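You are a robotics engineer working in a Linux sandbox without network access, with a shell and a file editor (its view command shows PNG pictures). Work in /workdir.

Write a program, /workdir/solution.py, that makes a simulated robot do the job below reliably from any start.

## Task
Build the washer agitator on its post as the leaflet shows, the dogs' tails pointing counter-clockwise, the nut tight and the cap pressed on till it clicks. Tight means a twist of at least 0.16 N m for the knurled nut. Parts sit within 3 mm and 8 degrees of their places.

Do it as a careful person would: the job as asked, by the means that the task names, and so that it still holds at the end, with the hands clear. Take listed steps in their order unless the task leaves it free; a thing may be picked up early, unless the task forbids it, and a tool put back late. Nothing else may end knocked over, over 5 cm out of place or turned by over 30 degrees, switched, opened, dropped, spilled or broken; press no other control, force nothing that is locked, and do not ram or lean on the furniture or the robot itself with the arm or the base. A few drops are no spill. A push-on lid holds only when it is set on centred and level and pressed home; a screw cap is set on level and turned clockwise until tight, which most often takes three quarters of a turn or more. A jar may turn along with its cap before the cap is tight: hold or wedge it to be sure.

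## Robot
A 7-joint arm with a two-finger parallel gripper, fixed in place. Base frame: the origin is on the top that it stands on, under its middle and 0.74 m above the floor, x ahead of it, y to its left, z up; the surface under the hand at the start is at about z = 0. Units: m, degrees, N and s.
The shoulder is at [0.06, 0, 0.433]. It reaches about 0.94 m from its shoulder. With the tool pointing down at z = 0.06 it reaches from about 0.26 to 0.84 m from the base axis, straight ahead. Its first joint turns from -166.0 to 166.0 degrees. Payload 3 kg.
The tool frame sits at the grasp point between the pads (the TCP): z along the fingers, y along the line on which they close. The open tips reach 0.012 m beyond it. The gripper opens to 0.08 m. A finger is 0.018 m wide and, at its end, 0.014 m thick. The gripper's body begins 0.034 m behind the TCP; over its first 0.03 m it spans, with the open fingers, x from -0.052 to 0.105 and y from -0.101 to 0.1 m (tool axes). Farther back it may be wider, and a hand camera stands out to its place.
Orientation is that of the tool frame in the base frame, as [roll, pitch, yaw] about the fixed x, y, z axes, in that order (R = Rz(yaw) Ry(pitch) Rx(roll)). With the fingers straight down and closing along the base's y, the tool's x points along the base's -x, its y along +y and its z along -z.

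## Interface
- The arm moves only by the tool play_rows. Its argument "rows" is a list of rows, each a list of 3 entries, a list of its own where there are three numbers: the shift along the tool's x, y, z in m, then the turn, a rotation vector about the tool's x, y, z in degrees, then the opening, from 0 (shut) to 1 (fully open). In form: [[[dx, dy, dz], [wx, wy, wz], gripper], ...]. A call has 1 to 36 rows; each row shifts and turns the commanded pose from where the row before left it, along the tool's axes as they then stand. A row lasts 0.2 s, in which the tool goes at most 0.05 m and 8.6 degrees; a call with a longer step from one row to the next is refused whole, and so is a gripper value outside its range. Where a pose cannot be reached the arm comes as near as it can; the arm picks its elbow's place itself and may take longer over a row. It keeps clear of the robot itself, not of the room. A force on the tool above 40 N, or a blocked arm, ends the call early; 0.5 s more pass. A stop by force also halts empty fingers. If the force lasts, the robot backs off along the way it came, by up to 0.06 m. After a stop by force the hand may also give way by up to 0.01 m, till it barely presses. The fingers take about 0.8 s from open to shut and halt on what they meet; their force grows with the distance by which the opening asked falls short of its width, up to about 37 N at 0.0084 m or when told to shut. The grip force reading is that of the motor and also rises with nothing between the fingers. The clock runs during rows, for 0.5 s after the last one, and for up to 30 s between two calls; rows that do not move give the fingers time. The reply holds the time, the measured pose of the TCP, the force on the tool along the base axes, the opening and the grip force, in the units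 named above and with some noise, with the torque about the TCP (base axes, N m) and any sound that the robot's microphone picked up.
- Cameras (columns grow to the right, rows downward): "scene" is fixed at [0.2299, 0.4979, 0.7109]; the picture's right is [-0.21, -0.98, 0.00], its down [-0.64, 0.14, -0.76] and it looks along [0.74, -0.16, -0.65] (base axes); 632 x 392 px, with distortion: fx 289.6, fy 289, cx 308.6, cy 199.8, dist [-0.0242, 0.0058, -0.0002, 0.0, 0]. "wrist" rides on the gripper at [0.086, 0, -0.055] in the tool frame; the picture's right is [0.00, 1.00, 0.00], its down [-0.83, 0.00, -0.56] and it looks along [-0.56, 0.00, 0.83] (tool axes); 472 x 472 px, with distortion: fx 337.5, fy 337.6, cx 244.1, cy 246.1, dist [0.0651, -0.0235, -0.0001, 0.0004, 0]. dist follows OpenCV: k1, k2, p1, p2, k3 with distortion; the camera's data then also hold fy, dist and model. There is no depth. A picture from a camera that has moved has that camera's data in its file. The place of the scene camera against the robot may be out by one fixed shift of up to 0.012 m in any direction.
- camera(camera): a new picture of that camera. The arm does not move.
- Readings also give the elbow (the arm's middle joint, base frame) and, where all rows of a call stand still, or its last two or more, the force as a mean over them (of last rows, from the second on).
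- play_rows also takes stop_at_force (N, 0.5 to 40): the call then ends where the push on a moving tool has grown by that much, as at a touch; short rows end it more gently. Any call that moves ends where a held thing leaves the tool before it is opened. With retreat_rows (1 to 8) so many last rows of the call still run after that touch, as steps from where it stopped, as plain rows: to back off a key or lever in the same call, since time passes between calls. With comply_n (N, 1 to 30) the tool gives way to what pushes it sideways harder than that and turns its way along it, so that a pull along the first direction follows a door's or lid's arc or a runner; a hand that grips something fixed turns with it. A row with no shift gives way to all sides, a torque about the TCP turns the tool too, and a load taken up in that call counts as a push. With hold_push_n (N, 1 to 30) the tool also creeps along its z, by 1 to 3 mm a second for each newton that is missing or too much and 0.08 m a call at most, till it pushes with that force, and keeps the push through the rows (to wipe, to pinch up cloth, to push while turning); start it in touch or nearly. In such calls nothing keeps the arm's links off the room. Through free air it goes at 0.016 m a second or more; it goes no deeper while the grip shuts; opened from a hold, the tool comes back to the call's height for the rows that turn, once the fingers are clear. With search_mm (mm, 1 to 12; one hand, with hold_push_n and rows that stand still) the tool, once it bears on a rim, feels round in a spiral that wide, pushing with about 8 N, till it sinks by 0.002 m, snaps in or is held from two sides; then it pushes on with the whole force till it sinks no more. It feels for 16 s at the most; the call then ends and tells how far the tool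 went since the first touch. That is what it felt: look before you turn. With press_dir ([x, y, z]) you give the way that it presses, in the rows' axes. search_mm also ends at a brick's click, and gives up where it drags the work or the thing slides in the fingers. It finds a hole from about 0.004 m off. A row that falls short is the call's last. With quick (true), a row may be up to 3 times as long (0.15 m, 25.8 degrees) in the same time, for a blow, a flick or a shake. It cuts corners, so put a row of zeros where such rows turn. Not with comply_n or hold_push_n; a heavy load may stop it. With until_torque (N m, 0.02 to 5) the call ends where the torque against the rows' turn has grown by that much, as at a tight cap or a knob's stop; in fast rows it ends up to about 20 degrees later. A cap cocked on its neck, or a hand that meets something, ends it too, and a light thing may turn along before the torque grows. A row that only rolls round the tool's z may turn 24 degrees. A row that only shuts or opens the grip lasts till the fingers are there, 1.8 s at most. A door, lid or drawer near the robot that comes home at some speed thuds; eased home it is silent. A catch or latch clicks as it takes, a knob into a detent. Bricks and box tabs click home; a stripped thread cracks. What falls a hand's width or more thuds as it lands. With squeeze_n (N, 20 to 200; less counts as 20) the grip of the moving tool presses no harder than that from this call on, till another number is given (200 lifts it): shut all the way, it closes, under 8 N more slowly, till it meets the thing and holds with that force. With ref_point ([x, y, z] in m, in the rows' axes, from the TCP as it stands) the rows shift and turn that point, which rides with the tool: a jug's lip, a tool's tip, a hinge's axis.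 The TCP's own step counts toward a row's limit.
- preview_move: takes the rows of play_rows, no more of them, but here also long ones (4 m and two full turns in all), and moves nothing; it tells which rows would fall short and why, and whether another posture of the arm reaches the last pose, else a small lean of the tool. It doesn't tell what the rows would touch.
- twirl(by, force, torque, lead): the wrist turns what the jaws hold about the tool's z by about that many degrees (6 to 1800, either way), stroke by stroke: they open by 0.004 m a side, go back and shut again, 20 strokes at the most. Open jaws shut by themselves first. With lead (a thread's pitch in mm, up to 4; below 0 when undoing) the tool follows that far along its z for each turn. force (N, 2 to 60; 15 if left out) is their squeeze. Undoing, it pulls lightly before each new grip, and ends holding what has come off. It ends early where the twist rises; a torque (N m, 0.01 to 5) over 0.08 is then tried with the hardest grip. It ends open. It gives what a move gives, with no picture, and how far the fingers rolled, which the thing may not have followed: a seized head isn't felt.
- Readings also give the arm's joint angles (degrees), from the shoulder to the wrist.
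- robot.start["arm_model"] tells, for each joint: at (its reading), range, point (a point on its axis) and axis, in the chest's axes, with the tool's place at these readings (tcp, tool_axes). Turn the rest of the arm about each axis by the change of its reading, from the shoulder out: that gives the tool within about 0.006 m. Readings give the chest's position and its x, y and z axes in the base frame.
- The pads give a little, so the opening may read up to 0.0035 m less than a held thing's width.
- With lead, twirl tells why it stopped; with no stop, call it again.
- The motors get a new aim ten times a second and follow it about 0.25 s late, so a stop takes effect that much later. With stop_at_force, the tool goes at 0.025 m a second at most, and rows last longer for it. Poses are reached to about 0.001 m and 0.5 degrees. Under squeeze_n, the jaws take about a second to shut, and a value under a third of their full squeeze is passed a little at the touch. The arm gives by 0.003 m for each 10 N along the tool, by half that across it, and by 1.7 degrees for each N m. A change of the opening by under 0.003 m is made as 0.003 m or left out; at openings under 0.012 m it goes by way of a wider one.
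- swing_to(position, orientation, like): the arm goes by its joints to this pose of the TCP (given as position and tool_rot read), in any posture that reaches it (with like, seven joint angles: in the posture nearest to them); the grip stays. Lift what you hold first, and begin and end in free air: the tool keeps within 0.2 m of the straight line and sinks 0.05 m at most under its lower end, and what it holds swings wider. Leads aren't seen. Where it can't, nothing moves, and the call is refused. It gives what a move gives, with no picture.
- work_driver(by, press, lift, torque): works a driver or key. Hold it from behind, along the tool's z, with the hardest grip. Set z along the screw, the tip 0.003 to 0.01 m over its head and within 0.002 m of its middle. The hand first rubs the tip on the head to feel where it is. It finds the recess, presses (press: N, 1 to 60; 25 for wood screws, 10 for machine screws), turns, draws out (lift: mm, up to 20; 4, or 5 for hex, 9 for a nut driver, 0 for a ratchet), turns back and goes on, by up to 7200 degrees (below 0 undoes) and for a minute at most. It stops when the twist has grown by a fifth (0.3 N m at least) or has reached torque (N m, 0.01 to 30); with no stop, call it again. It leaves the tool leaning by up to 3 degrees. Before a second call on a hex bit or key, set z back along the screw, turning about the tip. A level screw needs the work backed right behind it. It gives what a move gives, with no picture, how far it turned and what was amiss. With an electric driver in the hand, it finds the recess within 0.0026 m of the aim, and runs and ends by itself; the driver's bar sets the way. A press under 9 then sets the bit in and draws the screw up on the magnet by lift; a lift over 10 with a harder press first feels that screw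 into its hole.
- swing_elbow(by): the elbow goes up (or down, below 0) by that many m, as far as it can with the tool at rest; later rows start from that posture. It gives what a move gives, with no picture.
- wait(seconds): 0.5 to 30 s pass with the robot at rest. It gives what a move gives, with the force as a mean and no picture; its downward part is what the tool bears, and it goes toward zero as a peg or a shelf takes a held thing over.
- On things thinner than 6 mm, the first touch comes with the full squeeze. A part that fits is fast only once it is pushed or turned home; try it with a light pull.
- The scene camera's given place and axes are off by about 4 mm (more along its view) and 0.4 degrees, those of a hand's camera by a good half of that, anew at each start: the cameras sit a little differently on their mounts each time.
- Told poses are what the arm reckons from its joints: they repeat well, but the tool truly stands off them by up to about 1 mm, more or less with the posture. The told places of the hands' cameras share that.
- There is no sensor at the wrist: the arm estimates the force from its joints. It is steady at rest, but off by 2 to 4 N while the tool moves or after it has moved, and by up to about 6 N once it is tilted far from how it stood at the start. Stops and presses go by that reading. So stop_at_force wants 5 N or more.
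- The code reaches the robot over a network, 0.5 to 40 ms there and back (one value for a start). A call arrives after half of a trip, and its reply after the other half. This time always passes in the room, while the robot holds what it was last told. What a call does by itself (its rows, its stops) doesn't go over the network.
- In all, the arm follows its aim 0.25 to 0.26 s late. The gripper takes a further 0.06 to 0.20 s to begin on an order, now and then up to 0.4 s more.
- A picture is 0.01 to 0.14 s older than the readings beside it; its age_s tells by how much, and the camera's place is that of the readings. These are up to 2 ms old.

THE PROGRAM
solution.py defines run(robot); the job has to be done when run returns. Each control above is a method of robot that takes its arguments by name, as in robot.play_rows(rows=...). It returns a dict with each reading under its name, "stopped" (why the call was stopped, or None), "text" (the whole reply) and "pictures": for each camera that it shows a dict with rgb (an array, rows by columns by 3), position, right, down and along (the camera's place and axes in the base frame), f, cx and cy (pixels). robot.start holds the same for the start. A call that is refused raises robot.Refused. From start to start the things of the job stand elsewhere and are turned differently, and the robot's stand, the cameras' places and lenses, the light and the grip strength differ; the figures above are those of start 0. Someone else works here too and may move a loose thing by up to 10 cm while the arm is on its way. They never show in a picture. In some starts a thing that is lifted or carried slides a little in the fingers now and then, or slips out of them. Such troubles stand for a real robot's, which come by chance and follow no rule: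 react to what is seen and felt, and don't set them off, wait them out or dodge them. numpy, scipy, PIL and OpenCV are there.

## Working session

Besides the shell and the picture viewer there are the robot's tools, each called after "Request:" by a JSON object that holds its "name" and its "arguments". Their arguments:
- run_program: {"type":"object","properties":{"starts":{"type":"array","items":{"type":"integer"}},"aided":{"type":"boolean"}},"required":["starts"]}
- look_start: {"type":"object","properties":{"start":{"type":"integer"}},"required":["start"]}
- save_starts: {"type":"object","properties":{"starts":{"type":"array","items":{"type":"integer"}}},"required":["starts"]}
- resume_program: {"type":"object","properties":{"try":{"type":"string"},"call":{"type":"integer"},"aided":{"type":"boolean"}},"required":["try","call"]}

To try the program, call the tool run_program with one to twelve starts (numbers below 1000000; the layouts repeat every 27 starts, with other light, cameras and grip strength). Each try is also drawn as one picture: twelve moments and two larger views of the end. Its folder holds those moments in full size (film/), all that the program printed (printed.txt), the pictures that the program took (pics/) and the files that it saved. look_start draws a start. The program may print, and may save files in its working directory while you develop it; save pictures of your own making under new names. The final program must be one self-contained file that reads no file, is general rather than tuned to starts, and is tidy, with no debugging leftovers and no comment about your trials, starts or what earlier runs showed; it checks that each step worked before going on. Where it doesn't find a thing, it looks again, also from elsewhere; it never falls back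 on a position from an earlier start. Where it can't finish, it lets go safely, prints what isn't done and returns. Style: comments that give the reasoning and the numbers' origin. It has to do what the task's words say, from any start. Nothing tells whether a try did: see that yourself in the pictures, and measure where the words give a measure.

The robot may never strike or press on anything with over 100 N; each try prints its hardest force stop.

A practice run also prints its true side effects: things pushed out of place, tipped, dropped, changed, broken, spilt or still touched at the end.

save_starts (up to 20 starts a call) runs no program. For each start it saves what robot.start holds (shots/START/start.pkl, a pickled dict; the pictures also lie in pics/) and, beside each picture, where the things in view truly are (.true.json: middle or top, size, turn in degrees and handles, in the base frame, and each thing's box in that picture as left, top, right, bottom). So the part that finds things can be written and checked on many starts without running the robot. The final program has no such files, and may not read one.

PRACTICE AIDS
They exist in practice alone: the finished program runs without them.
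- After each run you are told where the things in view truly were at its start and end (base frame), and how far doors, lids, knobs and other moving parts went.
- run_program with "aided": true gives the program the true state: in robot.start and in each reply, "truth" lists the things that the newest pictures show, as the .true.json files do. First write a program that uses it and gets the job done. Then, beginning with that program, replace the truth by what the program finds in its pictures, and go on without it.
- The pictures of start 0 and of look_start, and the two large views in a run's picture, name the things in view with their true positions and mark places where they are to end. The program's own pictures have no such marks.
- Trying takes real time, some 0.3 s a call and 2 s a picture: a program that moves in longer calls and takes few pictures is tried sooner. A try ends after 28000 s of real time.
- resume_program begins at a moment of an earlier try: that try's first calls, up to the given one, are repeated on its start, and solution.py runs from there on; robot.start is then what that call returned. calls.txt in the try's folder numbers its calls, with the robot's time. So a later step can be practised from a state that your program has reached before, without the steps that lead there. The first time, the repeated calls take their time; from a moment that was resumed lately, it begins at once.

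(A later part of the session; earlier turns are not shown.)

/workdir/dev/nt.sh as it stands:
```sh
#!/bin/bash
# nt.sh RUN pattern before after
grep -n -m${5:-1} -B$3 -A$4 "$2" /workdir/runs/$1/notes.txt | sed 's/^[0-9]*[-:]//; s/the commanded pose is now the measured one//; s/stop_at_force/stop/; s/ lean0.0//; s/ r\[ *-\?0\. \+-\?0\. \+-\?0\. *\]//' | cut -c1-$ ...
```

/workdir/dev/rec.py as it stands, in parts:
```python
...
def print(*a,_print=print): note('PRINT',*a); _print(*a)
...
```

View /workdir/tmp/m.png

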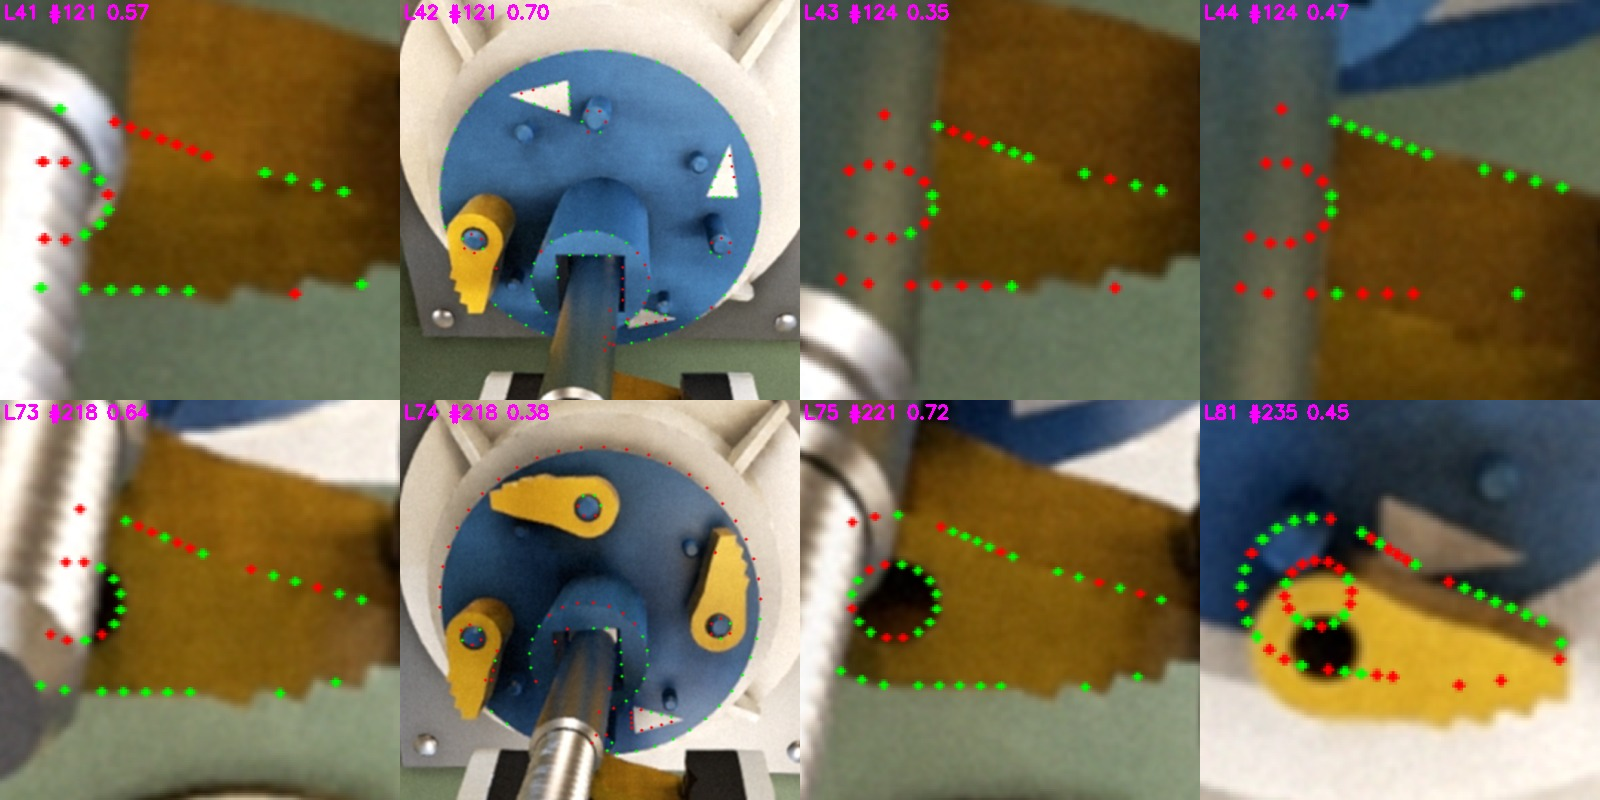

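```bash
cd /workdir; dev/nt.sh 021_start3 'TROUBLE in pick' 10 0 2 200; echo; grep 'parts\|calib' runs/021_start3/notes.txt | head -2; sed -n 9,12p runs/021_start3/notes.txt | cut -c1-150;  grep -m1 'g ring' runs/021_start3/notes.txt
```

```text
inspect ratchet dog
  #78 swing 0  t110.7 p[412.8 440.2 171.7] F[-0.1, -1.4, -0.4] o80.1 g0.0 [52, 43, 1, 92, -5, 79, -5] 
 L26 #79 et dog m0.81 p[395.6 407.2 0.6] yaw-121.4 d[-5.1 10.5 0.0] r[   0.    -0.  -121.4]
  grip cost 1.3 heading 59 tilt 10
pick ratchet dog 
  #80 play_ 1  t112.1 p[413.0 440.2 171.8] F[0.0, -1.6, -0.1] o45.1 g0.1  
  #81 swing 0  t116.6 p[395.1 392.5 84.9] F[1.2, 0.0, 0.3] o45.1 g0.0 [38, 37, 5, 133, -32, 1, -165] 
 L27 #82 et dog m1.00 p[396.9 406.9 0.6] yaw-122.0 d[-0.4 1.2 -0.0] r[ 0.  -0.  -0.6]
  #83 play_ 6  t118.4 p[399.3 396.6 50.1] F[0.7, -0.4, -0.3] o45.1 g0.0  
  #84 play_ 9 {'stop': 8} t120.6 p[403.0 402.0 18.7] F[1.6, -0.6, 0.0] o45.1 g0.3  stopped in row 8: TOUCH
TROUBLE in pick: a move was cut short (stopped in row 8: the force on the tool changed by as much as was asked; the commanded pose now lies on the row's line, as far along as the tool got)
-
inspect ratchet dog
  #101 swing 0  t151.3 p[417.6 436.9 171.7] F[0.4, -0.5, -0.1] o80.1 g0.1 [52, 44, 0, 92, -5, 79, -6] 
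 L28 #102 et dog m0.83 p[395.7 407.2 0.6] yaw-121.0 d[-5.0 10.2 0.0] r[   0.   -0. -121.]
  grip cost 1.9 heading 59 tilt 10
pick ratchet dog 
  #103 play_ 1  t152.7 p[417.6 437.0 171.6] F[0.4, -0.4, -0.1] o45.1 g0.1  
  #104 swing 0  t157.3 p[395.0 392.1 84.8] F[0.5, -2.1, -0.1] o45.1 g0.0 [36, 37, 6, 133, -36, 1, -162] 
 L29 #105 et dog m1.00 p[397.1 406.7 0.6] yaw-121.9 d[-0.3 1.5 0.0] r[-0.  -0.  -0.9]
  #106 play_ 6  t159.1 p[399.3 397.0 50.3] F[0.6, -0.4, 0.1] o45.1 g0.0  
  #107 play_ 10 {'stop': 8} t161.4 p[402.2 401.9 18.5] F[0.7, -1.4, 0.8] o45.1 g0.2  stopped in row 9: TOUCH
TROUBLE in pick: a move was cut short (stopped in row 9: the force on the tool changed by as much as was asked; the commanded pose now lies on the row's line, as far along as the tool got)

  parts eper[737 287]  dog[619 609] uger[324 140] cap[207 287]  dog[247 246]  dog[637 553]  dog[399 402]  cam[484 442] ring[344 361]  nut[301 309]
  parts ring[343 363] cap[202 290] eper[744 285]  dog[624 615]  dog[244 246] uger[320 137]  dog[643 557]  cam[486 445]  dog[400 404]  nut[300 311]
 L1 #13 base m0.79 p[427.8 259.5 -1.3] yaw44.6 lean0.0 d[-5.7 -3.0 -1.3] r[ 0.  -0.  44.6]
 L2 #13 base m0.77 p[434.5 259.1 -0.5] yaw44.9 lean0.0 d[1.0 -3.3 -0.5] r[ 0.  -0.  44.9]
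  parts eper[737 287]  dog[619 609] uger[324 140] cap[207 287]  dog[247 246]  dog[637 553]  dog[399 402]  cam[484 442] ring[344 361]  nut[301 309]
  #14 swing 0  t26.1 p[414.2 325.0 178.4] F[0.8, -0.5, -0.6] o80.1 g0.0 [53, 29, 1, 120, -37, 67, -26] 
install bearing ring
```

```bash
cd /workdir; dev/nt.sh 021_start2 'held thing left' 6 4 1 200;  dev/nt.sh 021_start2 'keeper has slipped' 9 0 1 200; cd dev; cat > tk.py <<'E'
import pickle,sys
L=pickle.load(open(f'/workdir/runs/{sys.argv[1]}/log.pkl','rb'))
last=set()
for k,(n,kw,r) in enumerate(L):
    if isinstance(r,dict) and n=='camera' and (len(sys.argv)<4 or int(sys.argv[3])<=k<=int(sys.argv[4])):
        for t in r.get('truth',[]):
            if sys.argv[2] in t['name']:
                key=(tuple(round(c/0.003) for c in t['centre']),round(t['tilt']/4))
                if key not in last: last.add(key); print(k,t['centre'],t['yaw'],t['tilt'],end=' | ')
print()
E
python3 tk.py 021_start2 keeper
```

```text
  #235 play_ 10 {'stop': 8} t325.9 p[410.4 386.6 20.5] F[3.2, -1.6, -0.1] o53.6 g0.1  
 L79 #236 keeper m0.93 p[408.5 385.8 0.5] yaw-0.0 d[-0.2 0.2 0.0]
  #237 play_ 1  t327.6 p[410.5 386.6 20.6] F[3.2, -1.6, -0.1] o34.4 g29.7  
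  #238 play_ 8  t329.8 p[434.4 399.9 60.8] F[2.3, 0.7, 1.2] o34.4 g29.9  
 L80 #239 keeper m0.97 p[432.5 400.0 41.1] yaw-0.0 lean0.4 d[-0.4 -0.6 0.9] r[-0.   0.4 -0. ]
set_on
  #240 play_ 8  t332.0 p[434.1 400.3 180.6] F[3.9, -0.9, 0.8] o17.8 g0.1  heard: thud | stopped in row 8: the held thing left the tool; 
TROUBLE in set_on: a move was cut short (stopped in row 8: the held thing left the tool; )
PRINT dog keeper: a move was cut short (stopped in row 8: the held thing left the tool; )
recover dog keeper
put_down 
set_on
  #240 play_ 8  t332.0 p[434.1 400.3 180.6] F[3.9, -0.9, 0.8] o17.8 g0.1  heard: thud | stopped in row 8: the held thing left the tool; 
TROUBLE in set_on: a move was cut short (stopped in row 8: the held thing left the tool; )
PRINT dog keeper: a move was cut short (stopped in row 8: the held thing left the tool; )
recover dog keeper
put_down 
  #241 play_ 4  t333.5 p[433.7 400.1 219.7] F[3.7, -0.2, 0.5] o0.0 g23.3  
  #242 swing 0  t335.9 p[569.4 44.2 220.2] F[2.9, -1.4, -1.5] o0.0 g23.3 [11, 36, -1, 100, -14, 87, -14] 
  #243 play_ 11  t338.7 p[569.6 43.6 59.5] F[2.4, -0.7, 0.6] o0.0 g23.7  
TROUBLE in put_down: the dog keeper has slipped out of the fingers
3 [0.409, 0.385, 0.008] 126.0 0 | 239 [0.433, 0.4, 0.048] 126.0 0 | 244 [0.433, 0.397, 0.008] 112.0 0 | 272 [0.459, 0.405, 0.048] 112.0 0 | 277 [0.488, 0.233, 0.16] 97.0 1 | 280 [0.488, 0.232, 0.104] 97.0 1 | 283 [0.488, 0.232, 0.085] 97.0 0 | 
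```

```bash
cd /workdir/dev; cat > jj.py <<'E'
import pickle,sys
L=pickle.load(open(f'/workdir/runs/{sys.argv[1]}/log.pkl','rb'))
for k in map(int,sys.argv[2:]):
    n,kw,r=L[k]
    if isinstance(r,str): print(k,n,{a:b for a,b in kw.items() if a!='rows'},r)
    else: print(k,n,r.get('position'),r.get('tool_rot'),r.get('joint angles'),r.get('wrist_force'),r.get('ft_torque'),r.get('stopped'))
E
python3 jj.py 021_start3 81 83 84 85; grep 'play.*stop_at.*TOUCH\|grip cost' ../runs/021_start3/notes.txt | tail -14 | cut -c1-130; cd ..; dev/nt.sh 021_start7 'out of reach' 5 6 1 200; dev/nt.sh 021_start6 'REFUSED' 4 1 1 200
```

```text
81 swing_to [0.3951, 0.3925, 0.0849] [-180.0, -9.9, 58.7] [38.0, 36.8, 5.4, 133.1, -31.8, 0.8, -164.9] [1.2, 0.0, 0.3] [0.07, 0.08, 0.06] None
83 play_rows [0.3993, 0.3966, 0.0501] [-180.0, -9.9, 58.1] [40.8, 43.0, 2.5, 129.1, -32.5, -1.8, -163.1] [0.7, -0.4, -0.3] [0.16, 0.13, -0.07] None
84 play_rows [0.403, 0.402, 0.0187] [179.9, -9.9, 58.1] [42.6, 48.6, 0.8, 124.7, -32.8, -3.4, -162.1] [1.6, -0.6, 0.0] [0.24, 0.09, 0.02] stopped in row 8: the force on the tool changed by as much as was asked; the commanded pose now lies on the row's line, as far along as the tool got
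85 play_rows [0.3965, 0.3922, 0.0875] [-180.0, -9.9, 58.1] [36.7, 36.5, 6.2, 132.9, -34.3, 1.5, -162.5] [1.2, -1.0, -0.5] [0.33, -0.14, 0.04] None
  grip cost 1.3 heading 59 tilt 10
  #84 play_ 9 {'stop_at_force': 8} t120.6 p[403.0 402.0 18.7] F[1.6, -0.6, 0.0] o45.1 g0.3  stopped in row 8: TOUCH
  grip cost 1.9 heading 59 tilt 10
  #107 play_ 10 {'stop_at_force': 8} t161.4 p[402.2 401.9 18.5] F[0.7, -1.4, 0.8] o45.1 g0.2  stopped in row 9: TOUCH
  grip cost 1.5 heading 59 tilt 10
  #130 play_ 9 {'stop_at_force': 8} t202.1 p[402.5 402.1 18.6] F[0.6, -1.4, 0.7] o45.1 g0.1  stopped in row 8: TOUCH
  grip cost 1.7 heading 59 tilt 10
  #153 play_ 10 {'stop_at_force': 8} t242.8 p[402.8 401.4 18.6] F[-0.3, -1.0, 0.9] o45.1 g0.4  stopped in row 9: TOUCH
  grip cost 2.9 heading 58 tilt 10
  #176 play_ 9 {'stop_at_force': 8} t282.0 p[402.9 402.1 18.7] F[0.9, -0.2, 0.4] o45.1 g0.4  stopped in row 8: TOUCH
  grip cost 2.2 heading 59 tilt 10
  #200 play_ 10 {'stop_at_force': 8} t326.5 p[402.3 401.2 18.3] F[-0.1, -1.1, 0.8] o45.1 g0.1  stopped in row 9: TOUCH
  grip cost 2.8 heading 59 tilt 10
  #223 play_ 10 {'stop_at_force': 8} t368.1 p[402.5 401.5 18.6] F[1.0, -0.4, 1.0] o45.1 g0.1  stopped in row 9: TOUCH
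 L104 #298 ed nut m0.74 p[342.9 69.6 0.1] yaw-0.0 d[0.7 -0.7 0.0]
  #299 play_ 1  t413.6 p[341.9 70.0 21.9] F[-1.0, -0.5, -0.3] o26.7 g43.0  
  #300 play_ 7  t415.5 p[341.8 70.0 73.8] F[0.1, -0.9, -0.8] o26.7 g43.3  
 L105 #301 ed nut m0.85 p[342.2 70.4 52.8] yaw0.0 lean0.1 d[0.7 -0.2 0.6] r[-0.  -0.1  0. ]
set_on
  #302 play_ 15  t419.9 p[342.0 70.4 255.7] F[-0.7, 0.9, -1.4] o26.7 g42.7  out of reach, approached as far as the arm can: row 10 (row 10: joint 5, 6 at its end (1 is at the shoulder); short by 0.015
TROUBLE in set_on: a move was cut short (out of reach)
PRINT knurled nut: a move was cut short (out of reach)
recover knurled nut
put_down 
REFUSED swing_to it found no way there; nothing moved
TROUBLE in put_down: swing_to was refused (it found no way there; nothing moved)
  #229 play_ 7  t313.8 p[608.0 -581.5 61.6] F[-2.3, 1.0, -0.3] o25.5 g32.1  
 L73 #230 et dog m1.00 p[600.6 -583.5 44.6] yaw-65.2 lean0.3 d[-0.1 -0.8 0.3] r[-0.  -0.1  0.7]
put_down 
  #231 play_ 4  t315.4 p[608.1 -581.4 100.2] F[-2.3, 1.8, 1.1] o25.5 g31.9  
REFUSED swing_to it found no way there; nothing moved
TROUBLE in put_down: swing_to was refused (it found no way there; nothing moved)
```

View /workdir/runs/021_start3/film.png

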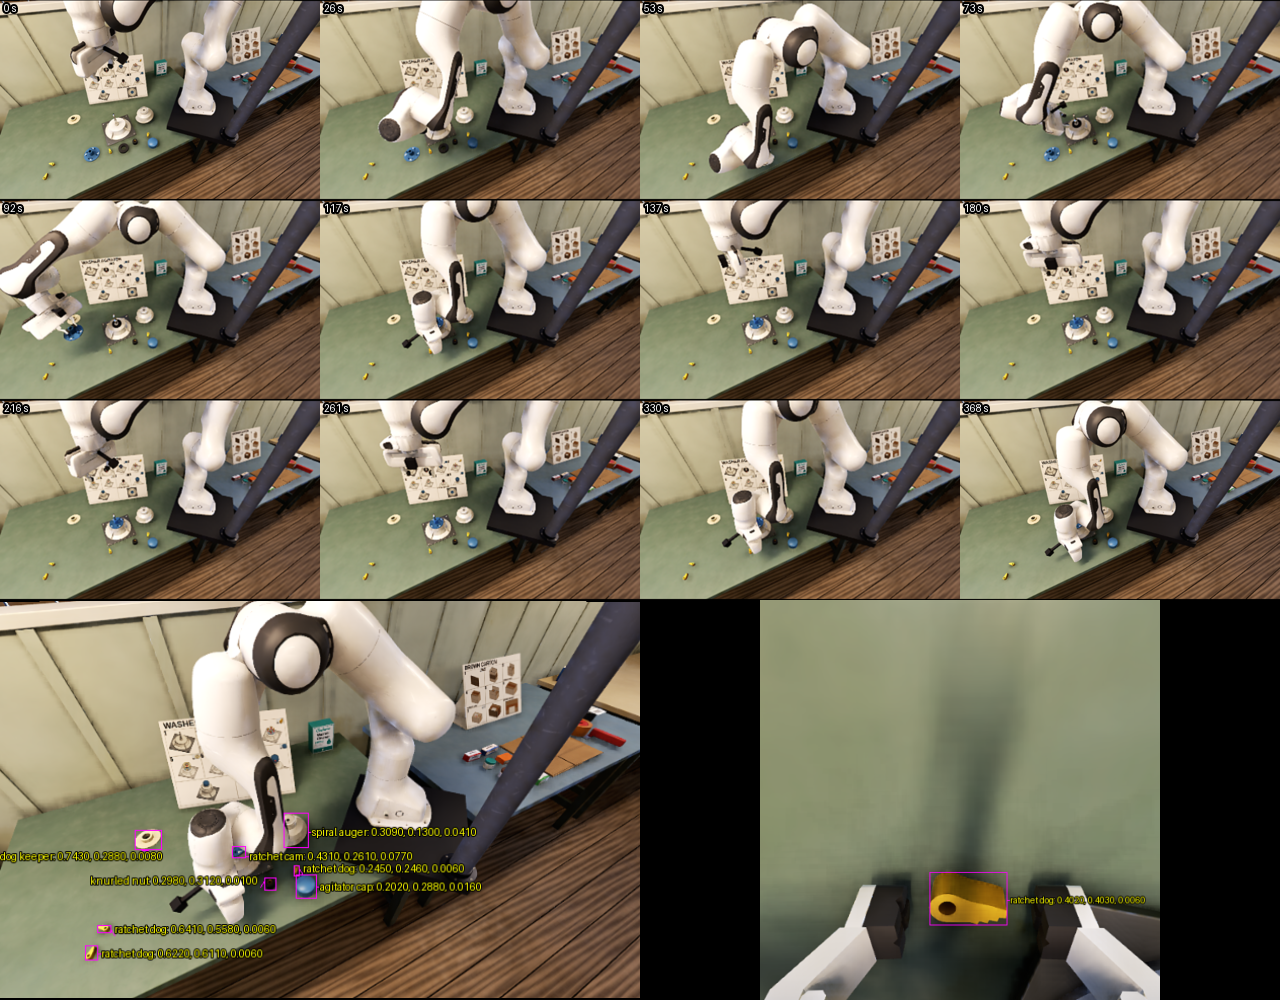

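```bash
cd /workdir; ls; wc -l src/*; cat src/a_head.py src/b_arm.py
```

```text
__pycache__
dev
pics
runs
shots
solution.py
src
start0
tmp
  111 src/a_head.py
  326 src/b_arm.py
  140 src/c_picture.py
  173 src/d_fit.py
  114 src/e_parts.py
  221 src/f_bench.py
  380 src/g_job.py
 1465 total
"""Builds the washer agitator on its post, in the order of the leaflet:
bearing ring, ratchet cam, four dogs, dog keeper, spiral auger, knurled nut, cap.

The hand camera finds the base and the parts. Each part is looked at again just before it is
gripped, is measured in the hand together with the place it goes to, is lowered under a force
guard and is looked at once more after the hand has let go.

Lengths are in metres and angles in radians, unless a name or a comment says otherwise.
"""
import itertools
from contextlib import suppress
from dataclasses import dataclass
from functools import cached_property

import cv2
import numpy as np
from scipy.spatial import cKDTree
from scipy.spatial.transform import Rotation

UP = np.array([0.0, 0.0, 1.0])
DEG = np.pi / 180


class Trouble(Exception):
    """Something did not go as planned; the message says what."""


# ---------------------------------------------------------------------------------------------
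# Geometry
# ---------------------------------------------------------------------------------------------

def level(angle):
    """The level unit vector(s) at this angle from the base's x axis."""
    return np.stack([np.cos(angle), np.sin(angle), np.zeros_like(angle, dtype=float)], axis=-1)


def bearing(vector):
    return np.arctan2(vector[1], vector[0])


def wrap(angle, period=2 * np.pi):
    return (angle + period / 2) % period - period / 2


def turn(rotation_vector):
    return Rotation.from_rotvec(rotation_vector).as_matrix()


def turn_vector(matrix):
    return Rotation.from_matrix(matrix).as_rotvec()


def level_distance(a, b):
    return np.hypot(a[0] - b[0], a[1] - b[1])


def ramp(value, low, high):
    """0 at low, 1 at high, straight in between."""
    return np.clip((value - low) / (high - low), 0, 1)


@dataclass
class Pose:
    """A place p and axes R (as columns). a * b chains poses; a(points) maps points."""
    p: np.ndarray
    R: np.ndarray

    @staticmethod
    def upright(place, yaw=0.0):
        return Pose(np.array(place, float), turn(UP * yaw))

    def __mul__(self, other):
        return Pose(self.p + self.R @ other.p, self.R @ other.R)

    def __call__(self, points):
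        return np.asarray(points, float) @ self.R.T + self.p

    def inverse(self):
        return Pose(-self.R.T @ self.p, self.R.T)

    def shifted(self, by):
        return Pose(self.p + by, self.R)

    def raised(self, by):
        return self.shifted(UP * by)

    def at_height(self, z):
        return self.raised(z - self.p[2])

    @property
    def yaw(self):
        return bearing(self.R[:, 0])

    @property
    def lean(self):
        """The angle between the pose's z axis and the vertical."""
        return np.arccos(np.clip(self.R[2, 2], -1, 1))


def hand_axes(heading, tilt):
    """Tool axes with the fingers closing level. The camera's side of the hand faces `heading`;
    `tilt` leans the hand away from that side, which lifts the camera over the work."""
    ahead = level(heading)
    x = np.cos(tilt) * ahead + np.sin(tilt) * UP
    z = np.sin(tilt) * ahead - np.cos(tilt) * UP
    return np.column_stack([x, np.cross(z, x), z])


def heading_and_tilt(axes):
    return bearing(np.cross(UP, axes[:, 1])), np.arcsin(np.clip(axes[2, 0], -1, 1))


# ---------------------------------------------------------------------------------------------
# The arm: its joints, the room that it needs, and its moves
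# ---------------------------------------------------------------------------------------------

FULL_OPENING = 0.08
UNSEEN_HEIGHT = 0.29  # until the table has been seen, the hand stays over its tallest thing, the leaflet


class Kinematics:
    """The arm's model from robot.start, for many postures at once."""

    def __init__(self, start):
        model, chest = start["arm_model"], np.array(start["chest position"], float)
        self.at = np.radians(model["at"])
        self.low, self.high = np.radians(model["range"]).T
        self.points = np.array(model["point"]) + chest
        self.axes = np.array(model["axis"]) / np.linalg.norm(model["axis"], axis=1)[:, None]
        self.tool = Pose(np.array(model["tcp"]) + chest, turn(turn_vector(np.transpose(model["tool_axes"]))))
        self.shoulder = self.points[0]

    def forward(self, joints):
        """The TCP's places and axes, and each joint's point and axis."""
        R, p = np.tile(np.eye(3), (len(joints), 1, 1)), np.zeros((len(joints), 3))
        points, axes = [], []
        for point, axis, angle in zip(self.points, self.axes, (joints - self.at).T):
            points.append(p + R @ point)
            axes.append(R @ axis)
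            R = R @ turn(angle[:, None] * axis)
            p = points[-1] - R @ point
        return p + R @ self.tool.p, R @ self.tool.R, np.stack(points, 1), np.stack(axes, 1)

    def azimuth(self, place):
        return bearing(place - self.shoulder)

    def radius(self, place):
        return level_distance(place, self.shoulder)

    def solve(self, poses, seeds):
        """The posture nearest to each seed that reaches each pose, and its ease: 1 where it is far
        from the joints' limits and from losing a direction of motion, 0 where there is none."""
        places, axes = np.array([pose.p for pose in poses]), np.array([pose.R for pose in poses])
        joints = np.array(seeds, float)
        freedom = np.array([1, 1, 0.15, 1, 1, 1, 1])  # the third joint swings the elbow down: spare it
        for _ in range(30):
            p, R, points, directions = self.forward(joints)
            # 0.3 m for each radian makes turns and shifts comparable.
            error = np.hstack([places - p, 0.3 * turn_vector(axes @ R.transpose(0, 2, 1))])
            slopes = np.concatenate([np.cross(directions, p[:, None] - points), 0.3 * directions], 2)
            spared = slopes * freedom[:, None]
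            step = freedom * (spared @ np.linalg.solve(spared.transpose(0, 2, 1) @ spared + 2e-5 * np.eye(6),
                                                       error[..., None]))[..., 0]
            step *= np.minimum(1, 0.4 / np.maximum(np.abs(step).max(axis=1, keepdims=True), 1e-9))
            joints = np.clip(joints + step, self.low, self.high)
        slack = np.minimum(joints - self.low, self.high - joints).min(axis=1)
        weakest = np.linalg.svd(slopes, compute_uv=False)[:, -1]
        ease = np.minimum(ramp(slack, 1 * DEG, 15 * DEG), ramp(weakest, 0.015, 0.06))
        return joints, ease * (np.linalg.norm(error, axis=1) < 3e-4)

    def seeds(self, pose):
        """Rough elbow-up postures for a pose: the forearm unrolled, and rolled either way."""
        azimuth, middle = self.azimuth(pose.p), (self.low[6] + self.high[6]) / 2
        # The last joint stands at 0 with the camera toward the robot; a rolled forearm takes a share of its turn.
        roll = azimuth + np.pi - heading_and_tilt(pose.R)[0]
        return [[azimuth, 25 * DEG, 0, 110 * DEG, forearm, 35 * DEG, middle + wrap(roll - 0.9 * forearm - middle)]
                for forearm in (0, 80 * DEG, -80 * DEG)]


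def hand_boxes(opening):
    """The hand as boxes (pose in the tool frame, half sizes), from its given spans and from side views."""
    def box(middle, half, pitch=0.0):
        return Pose(np.array(middle), turn([0, pitch * DEG, 0])), np.array(half)

    boxes = [box((0, 0, -0.067), (0.019, 0.102, 0.033)),  # body
             box((0, 0, -0.120), (0.042, 0.042, 0.035)),  # flange
             box((-0.041, 0, -0.062), (0.012, 0.018, 0.020)),  # block on the side without the camera
             box((0.089, 0, -0.064), (0.016, 0.016, 0.012), -34),  # camera
             box((0.050, 0, -0.085), (0.030, 0.006, 0.006), -22)]  # its bracket
    for side in (-1, 1):
        boxes += [box((0, side * (opening / 2 + 0.007), 0.001), (0.009, 0.007, 0.011)),
                  box((0, side * (opening / 2 + 0.017), -0.022), (0.011, 0.011, 0.012))]
    return boxes


BOX_CORNERS = np.array([(x, y, z) for x in (-1, 1) for y in (-1, 1) for z in (-1, 1)])


def cylinder_points(radius, low, high, spacing=0.008):
    """Points on the wall and the top of an upright cylinder."""
    rings = [(radius, z) for z in np.linspace(low, high, 2 + int((high - low) / spacing))]
    rings += [(r, high) for r in np.arange(0, radius, spacing * 1.5)]
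    return np.vstack([level(np.linspace(0, 2 * np.pi, 4 + int(2 * np.pi * r / spacing), endpoint=False)) * r + UP * z
                      for r, z in rings])


def sheet_points(corner, side_a, side_b, spacing):
    a, b = (np.linspace(0, 1, 2 + int(np.linalg.norm(side) / spacing))[:, None] * side for side in (side_a, side_b))
    return (np.asarray(corner) + a[:, None] + b[None]).reshape(-1, 3)


def distance_to_line(points, a, b):
    """How near the points come to the stretch from a to b."""
    share = np.clip((points - a) @ (b - a) / np.sum((b - a) ** 2), 0, 1)
    return np.linalg.norm(points - a - share[:, None] * (b - a), axis=1).min()


class Room:
    """What the arm must keep clear of: named clouds of points, a floor, and walls."""

    def __init__(self, kinematics):
        self.kinematics = kinematics
        self.floor = UNSEEN_HEIGHT
        self.walls = []  # for each a point on it, its normal toward the robot, and its height
        # The robot's own stand, as the hand camera shows it: a plate over the table, and the first links.
        plate = [sheet_points((-0.20, -0.145, z), (0.355, 0, 0), (0, 0.36, 0), 0.018) for z in (0.07, 0.10)]
        self.clouds = {"stand": np.vstack(plate + [cylinder_points(0.08, 0.10, 0.40, 0.03) + kinematics.shoulder * [1, 1, 0]])}

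    def points(self, skip=()):
        return np.vstack([cloud for name, cloud in self.clouds.items() if name not in skip])

    def clearance(self, poses, joints, opening, skip=(), load=()):
        """For each pose, the least distance of the hand, the forearm and the load from anything.
        The load is a list of cylinders in the tool frame. It and the fingers may come down to the floor."""
        points = self.points(skip)
        boxes = hand_boxes(opening)
        corners = np.vstack([frame(BOX_CORNERS * half) for frame, half in boxes[:5]])
        links = self.kinematics.forward(np.asarray(joints))[2]
        result = []
        for pose, link in zip(poses, links):
            near = pose.inverse()(points[np.linalg.norm(points - pose([0, 0, -0.05]), axis=1) < 0.2])
            gaps = [0.1, pose(corners)[:, 2].min() - self.floor]
            for frame, half in boxes:
                gaps.append(np.linalg.norm(np.maximum(np.abs(frame.inverse()(near)) - half, 0), axis=1).min(initial=1))
            for frame, radius, low, high in load:
                x, y, z = frame.inverse()(near).T
                gaps.append(np.hypot(np.maximum(np.hypot(x, y) - radius, 0), z - np.clip(z, low, high)).min(initial=1))
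            # The wrist and the forearm as capsules, with the links' radii.
            back, wrist, elbow = pose([0, 0, -0.24]), link[5], link[3]
            for a, b, radius in ((pose([0, 0, -0.16]), back, 0.052), (link[6], wrist, 0.06), (wrist, elbow, 0.065)):
                gaps.append(distance_to_line(points, a, b) - radius)
            for point, normal, height in self.walls:
                for ends, radius in ((pose(corners), 0.0), (np.array([back, wrist, elbow]), 0.07)):
                    gaps.append(np.maximum((ends - point) @ normal, ends[:, 2] - height).min() - radius)
            result.append(min(gaps))
        return np.array(result)


def between(a, b, step, angle=7 * DEG):
    """Poses from just after a up to b, at most `step` and `angle` apart."""
    swing = turn_vector(b.R @ a.R.T)
    count = int(np.ceil(max(np.linalg.norm(b.p - a.p) / step, np.linalg.norm(swing) / angle, 1e-6)))
    return [Pose(a.p + (b.p - a.p) * k / count, turn(swing * k / count) @ a.R) for k in range(1, count + 1)]


@dataclass
class Approach:
    """Poses that the hand goes through in straight lines, from a free one in to the work."""
    poses: list
    cost: float = 0.0
    joints: np.ndarray = None  # the posture at the first pose, once it is planned
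    label: object = None


class Arm:
    """The robot with its last readings. Rows count from the commanded pose, so that is kept as `aim`."""

    def __init__(self, robot):
        self.robot = robot
        self.kinematics = Kinematics(robot.start)
        self.room = Room(self.kinematics)
        self.sounds = ""  # all that has been heard since this was last emptied
        self.read(robot.start)
        self.aim = self.pose
        self.asked_opening = FULL_OPENING
        self.load = ()
        self.variety = 0.0  # chance costs up to this size make a retry take another way
        self.chance = np.random.default_rng(0)
        self.hub = None  # a high pose and its posture from which the whole table can be reached
        self.told_mount = self.kinematics.tool.inverse() * Picture(robot.start["pictures"]["wrist"]).camera
        self.mount = self.told_mount

    def read(self, reply):
        self.reply = reply
        self.pose = Pose(np.array(reply["position"], float),
                         Rotation.from_euler("xyz", reply["tool_rot"], degrees=True).as_matrix())
        self.joints = np.radians(reply["joint angles"])
        self.opening = reply["opening"]
        self.sounds += reply.get("heard", "")

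    def call(self, control, **arguments):
        """Uses one of the robot's controls. Gives the reason for a stop, or None."""
        try:
            self.read(getattr(self.robot, control)(**arguments))
        except self.robot.Refused as refusal:
            self.aim = self.pose
            raise Trouble(f"{control} was refused ({refusal})") from refusal
        return self.reply["stopped"]

    def look(self):
        return Picture(self.robot.camera(camera="wrist")["pictures"]["wrist"], self.mount, self.told_mount, self.opening)

    def play(self, poses, **options):
        """One row for each pose. Gives the reason for a stop, or None."""
        for first in range(0, len(poses), 36):
            rows = []
            for pose in poses[first:first + 36]:
                step = self.aim.inverse() * pose
                rows.append([step.p.tolist(), np.degrees(turn_vector(step.R)).tolist(), self.asked_opening / FULL_OPENING])
                self.aim = pose
            stopped = self.call("play_rows", rows=rows, **options)
            if stopped or "hold_push_n" in options:
                self.aim = self.pose
            if stopped:
                return stopped
        return None

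    def move(self, *goals, step=0.02, **options):
        """Straight moves through free air, ending at rest."""
        poses = [self.aim]
        for goal in goals:
            poses += between(poses[-1], goal, step)
        self.check_arrival(self.play(poses[1:] + poses[-1:] * 2, **options))

    def check_arrival(self, stopped):
        off = self.aim.inverse() * self.pose
        miss, twist = np.linalg.norm(off.p), np.linalg.norm(turn_vector(off.R))
        if stopped or miss > 0.0015 or twist > 1 * DEG:  # more than the arm's own scatter: the aim has been lost
            self.aim = self.pose
        if stopped or miss > 0.005 or twist > 3 * DEG:
            raise Trouble(f"a move was cut short ({stopped or 'out of reach'})")

    def set_opening(self, opening, **options):
        self.asked_opening = opening
        self.play([self.aim], **options)

    def swing(self, goal, joints):
        self.aim = goal
        self.check_arrival(self.call("swing_to", position=goal.p.tolist(), like=np.degrees(joints).tolist(),
                                     orientation=Rotation.from_matrix(goal.R).as_euler("xyz", degrees=True).tolist()))

    def choose(self, approaches, opening, skip=()):
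        """The approach that is easiest for the arm and clearest of other things, or None."""
        kin = self.kinematics
        tries = [(approach, seed) for approach in approaches for seed in kin.seeds(approach.poses[0])]
        if not tries:
            return None
        postures, ease = [[seed for _, seed in tries]], 1.0
        for stage in range(len(approaches[0].poses)):
            joints, stage_ease = kin.solve([approach.poses[stage] for approach, _ in tries], postures[-1])
            if stage:  # a posture that changes much on the short way in is near a flip of the wrist
                stage_ease = stage_ease * ramp(-np.abs(joints - postures[-1]).max(axis=1), -50 * DEG, -25 * DEG)
            postures.append(joints)
            ease = np.minimum(ease, stage_ease)
        postures = np.stack(postures[1:], axis=1)
        first = postures[:, 0]
        costs = (np.array([approach.cost for approach, _ in tries]) + 3 * (1 - ease) + 0.3 * first[:, 4] ** 2
                 + 3 * np.abs(first[:, 2]) + 0.1 * np.abs(first - self.joints).max(axis=1)
                 + self.variety * self.chance.random(len(tries)))
        best = None
        for k in np.argsort(costs):
            if best is not None and costs[k] > best.cost:
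                break
            if ease[k] <= 0:
                continue
            approach = tries[k][0]
            poses, joints = approach.poses[:1], [first[k]]
            for stage, goal in enumerate(approach.poses[1:]):
                leg = between(poses[-1], goal, 0.02)
                poses = poses + leg
                joints += list(np.linspace(*postures[k, stage:stage + 2], len(leg) + 1)[1:])
            gap = self.room.clearance(poses, joints, opening, skip).min()
            cost = costs[k] + 3 * ramp(-gap, -0.012, -0.003)
            if gap > 0.003 and (best is None or cost < best.cost):
                best = Approach(approach.poses, cost, first[k], approach.label)
        return best

    def least_gap(self, first, last):
        """How near the arm and its load come to anything between two postures."""
        joints = np.linspace(first, last, 2 + int(np.abs(last - first).max() / (2 * DEG)))
        poses = [Pose(p, R) for p, R in zip(*self.kinematics.forward(joints)[:2])]
        lowest = [pose.p[2] - 0.015 for pose in poses]
        lowest += [(pose * frame).p[2] - radius * np.sin((pose * frame).lean) for pose in poses for frame, radius, _, _ in self.load[:1]]
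        gaps = self.room.clearance(poses, joints, max(self.opening, self.asked_opening), load=self.load)
        return min(gaps.min(), min(lowest) - self.room.floor)

    def route(self, goal, goal_joints):
        """Up, across by the joints, and down: the lowest such way that is clear, as the two high
        poses and the postures at them; or None."""
        kin, start = self.kinematics, self.aim
        lowest = min(start.p[2], goal.p[2])
        for height in [lowest] + [z for z in (0.10, 0.14, 0.18, 0.22, 0.27, 0.33, 0.42) if z > lowest]:
            a, b = (pose.at_height(max(height, pose.p[2])) for pose in (start, goal))
            (first, last), ease = kin.solve([a, b], [self.joints, goal_joints])
            if any(ease[k] <= 0 and end.p[2] < height for k, end in enumerate((start, goal))):
                continue
            # The straight legs are known to a millimetre; the swing only as well as the arm's model.
            legs = ((first, last, 0.018), (self.joints, first, 0.002), (last, goal_joints, 0.002))
            if all(self.least_gap(p, q) > margin for p, q, margin in legs):
                return a, b, first, last
        return None

    def swing_along(self, first, last, goal):
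        """swing_to refuses a way that bulges by 0.2 m or sinks by 0.05 m, so a long one goes in halves."""
        joints = np.linspace(first, last, 9)
        places, axes = self.kinematics.forward(joints)[:2]
        bulge = np.linalg.norm(places - np.linspace(places[0], places[-1], 9), axis=1).max()
        if bulge > 0.12 or places[:, 2].min() < places[[0, -1], 2].min() - 0.03:
            self.swing_along(first, joints[4], Pose(places[4], axes[4]))
            self.swing_along(joints[4], last, goal)
        else:
            self.swing(goal, last)

    def travel(self, approach):
        """Goes to the first pose of a planned approach; by way of the hub if there is no direct way."""
        goal = (approach.poses[0], approach.joints)
        direct = self.route(*goal)
        for pose, joints in [goal] if direct or self.hub is None else [self.hub, goal]:
            way = direct or self.route(pose, joints)
            if way is None:
                raise Trouble("there is no clear way for the arm")
            a, b, first, last = way
            if a.p[2] > self.aim.p[2]:
                self.move(a)
            self.swing_along(first, last, b)
            if b.p[2] > pose.p[2]:
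                self.move(pose)
```

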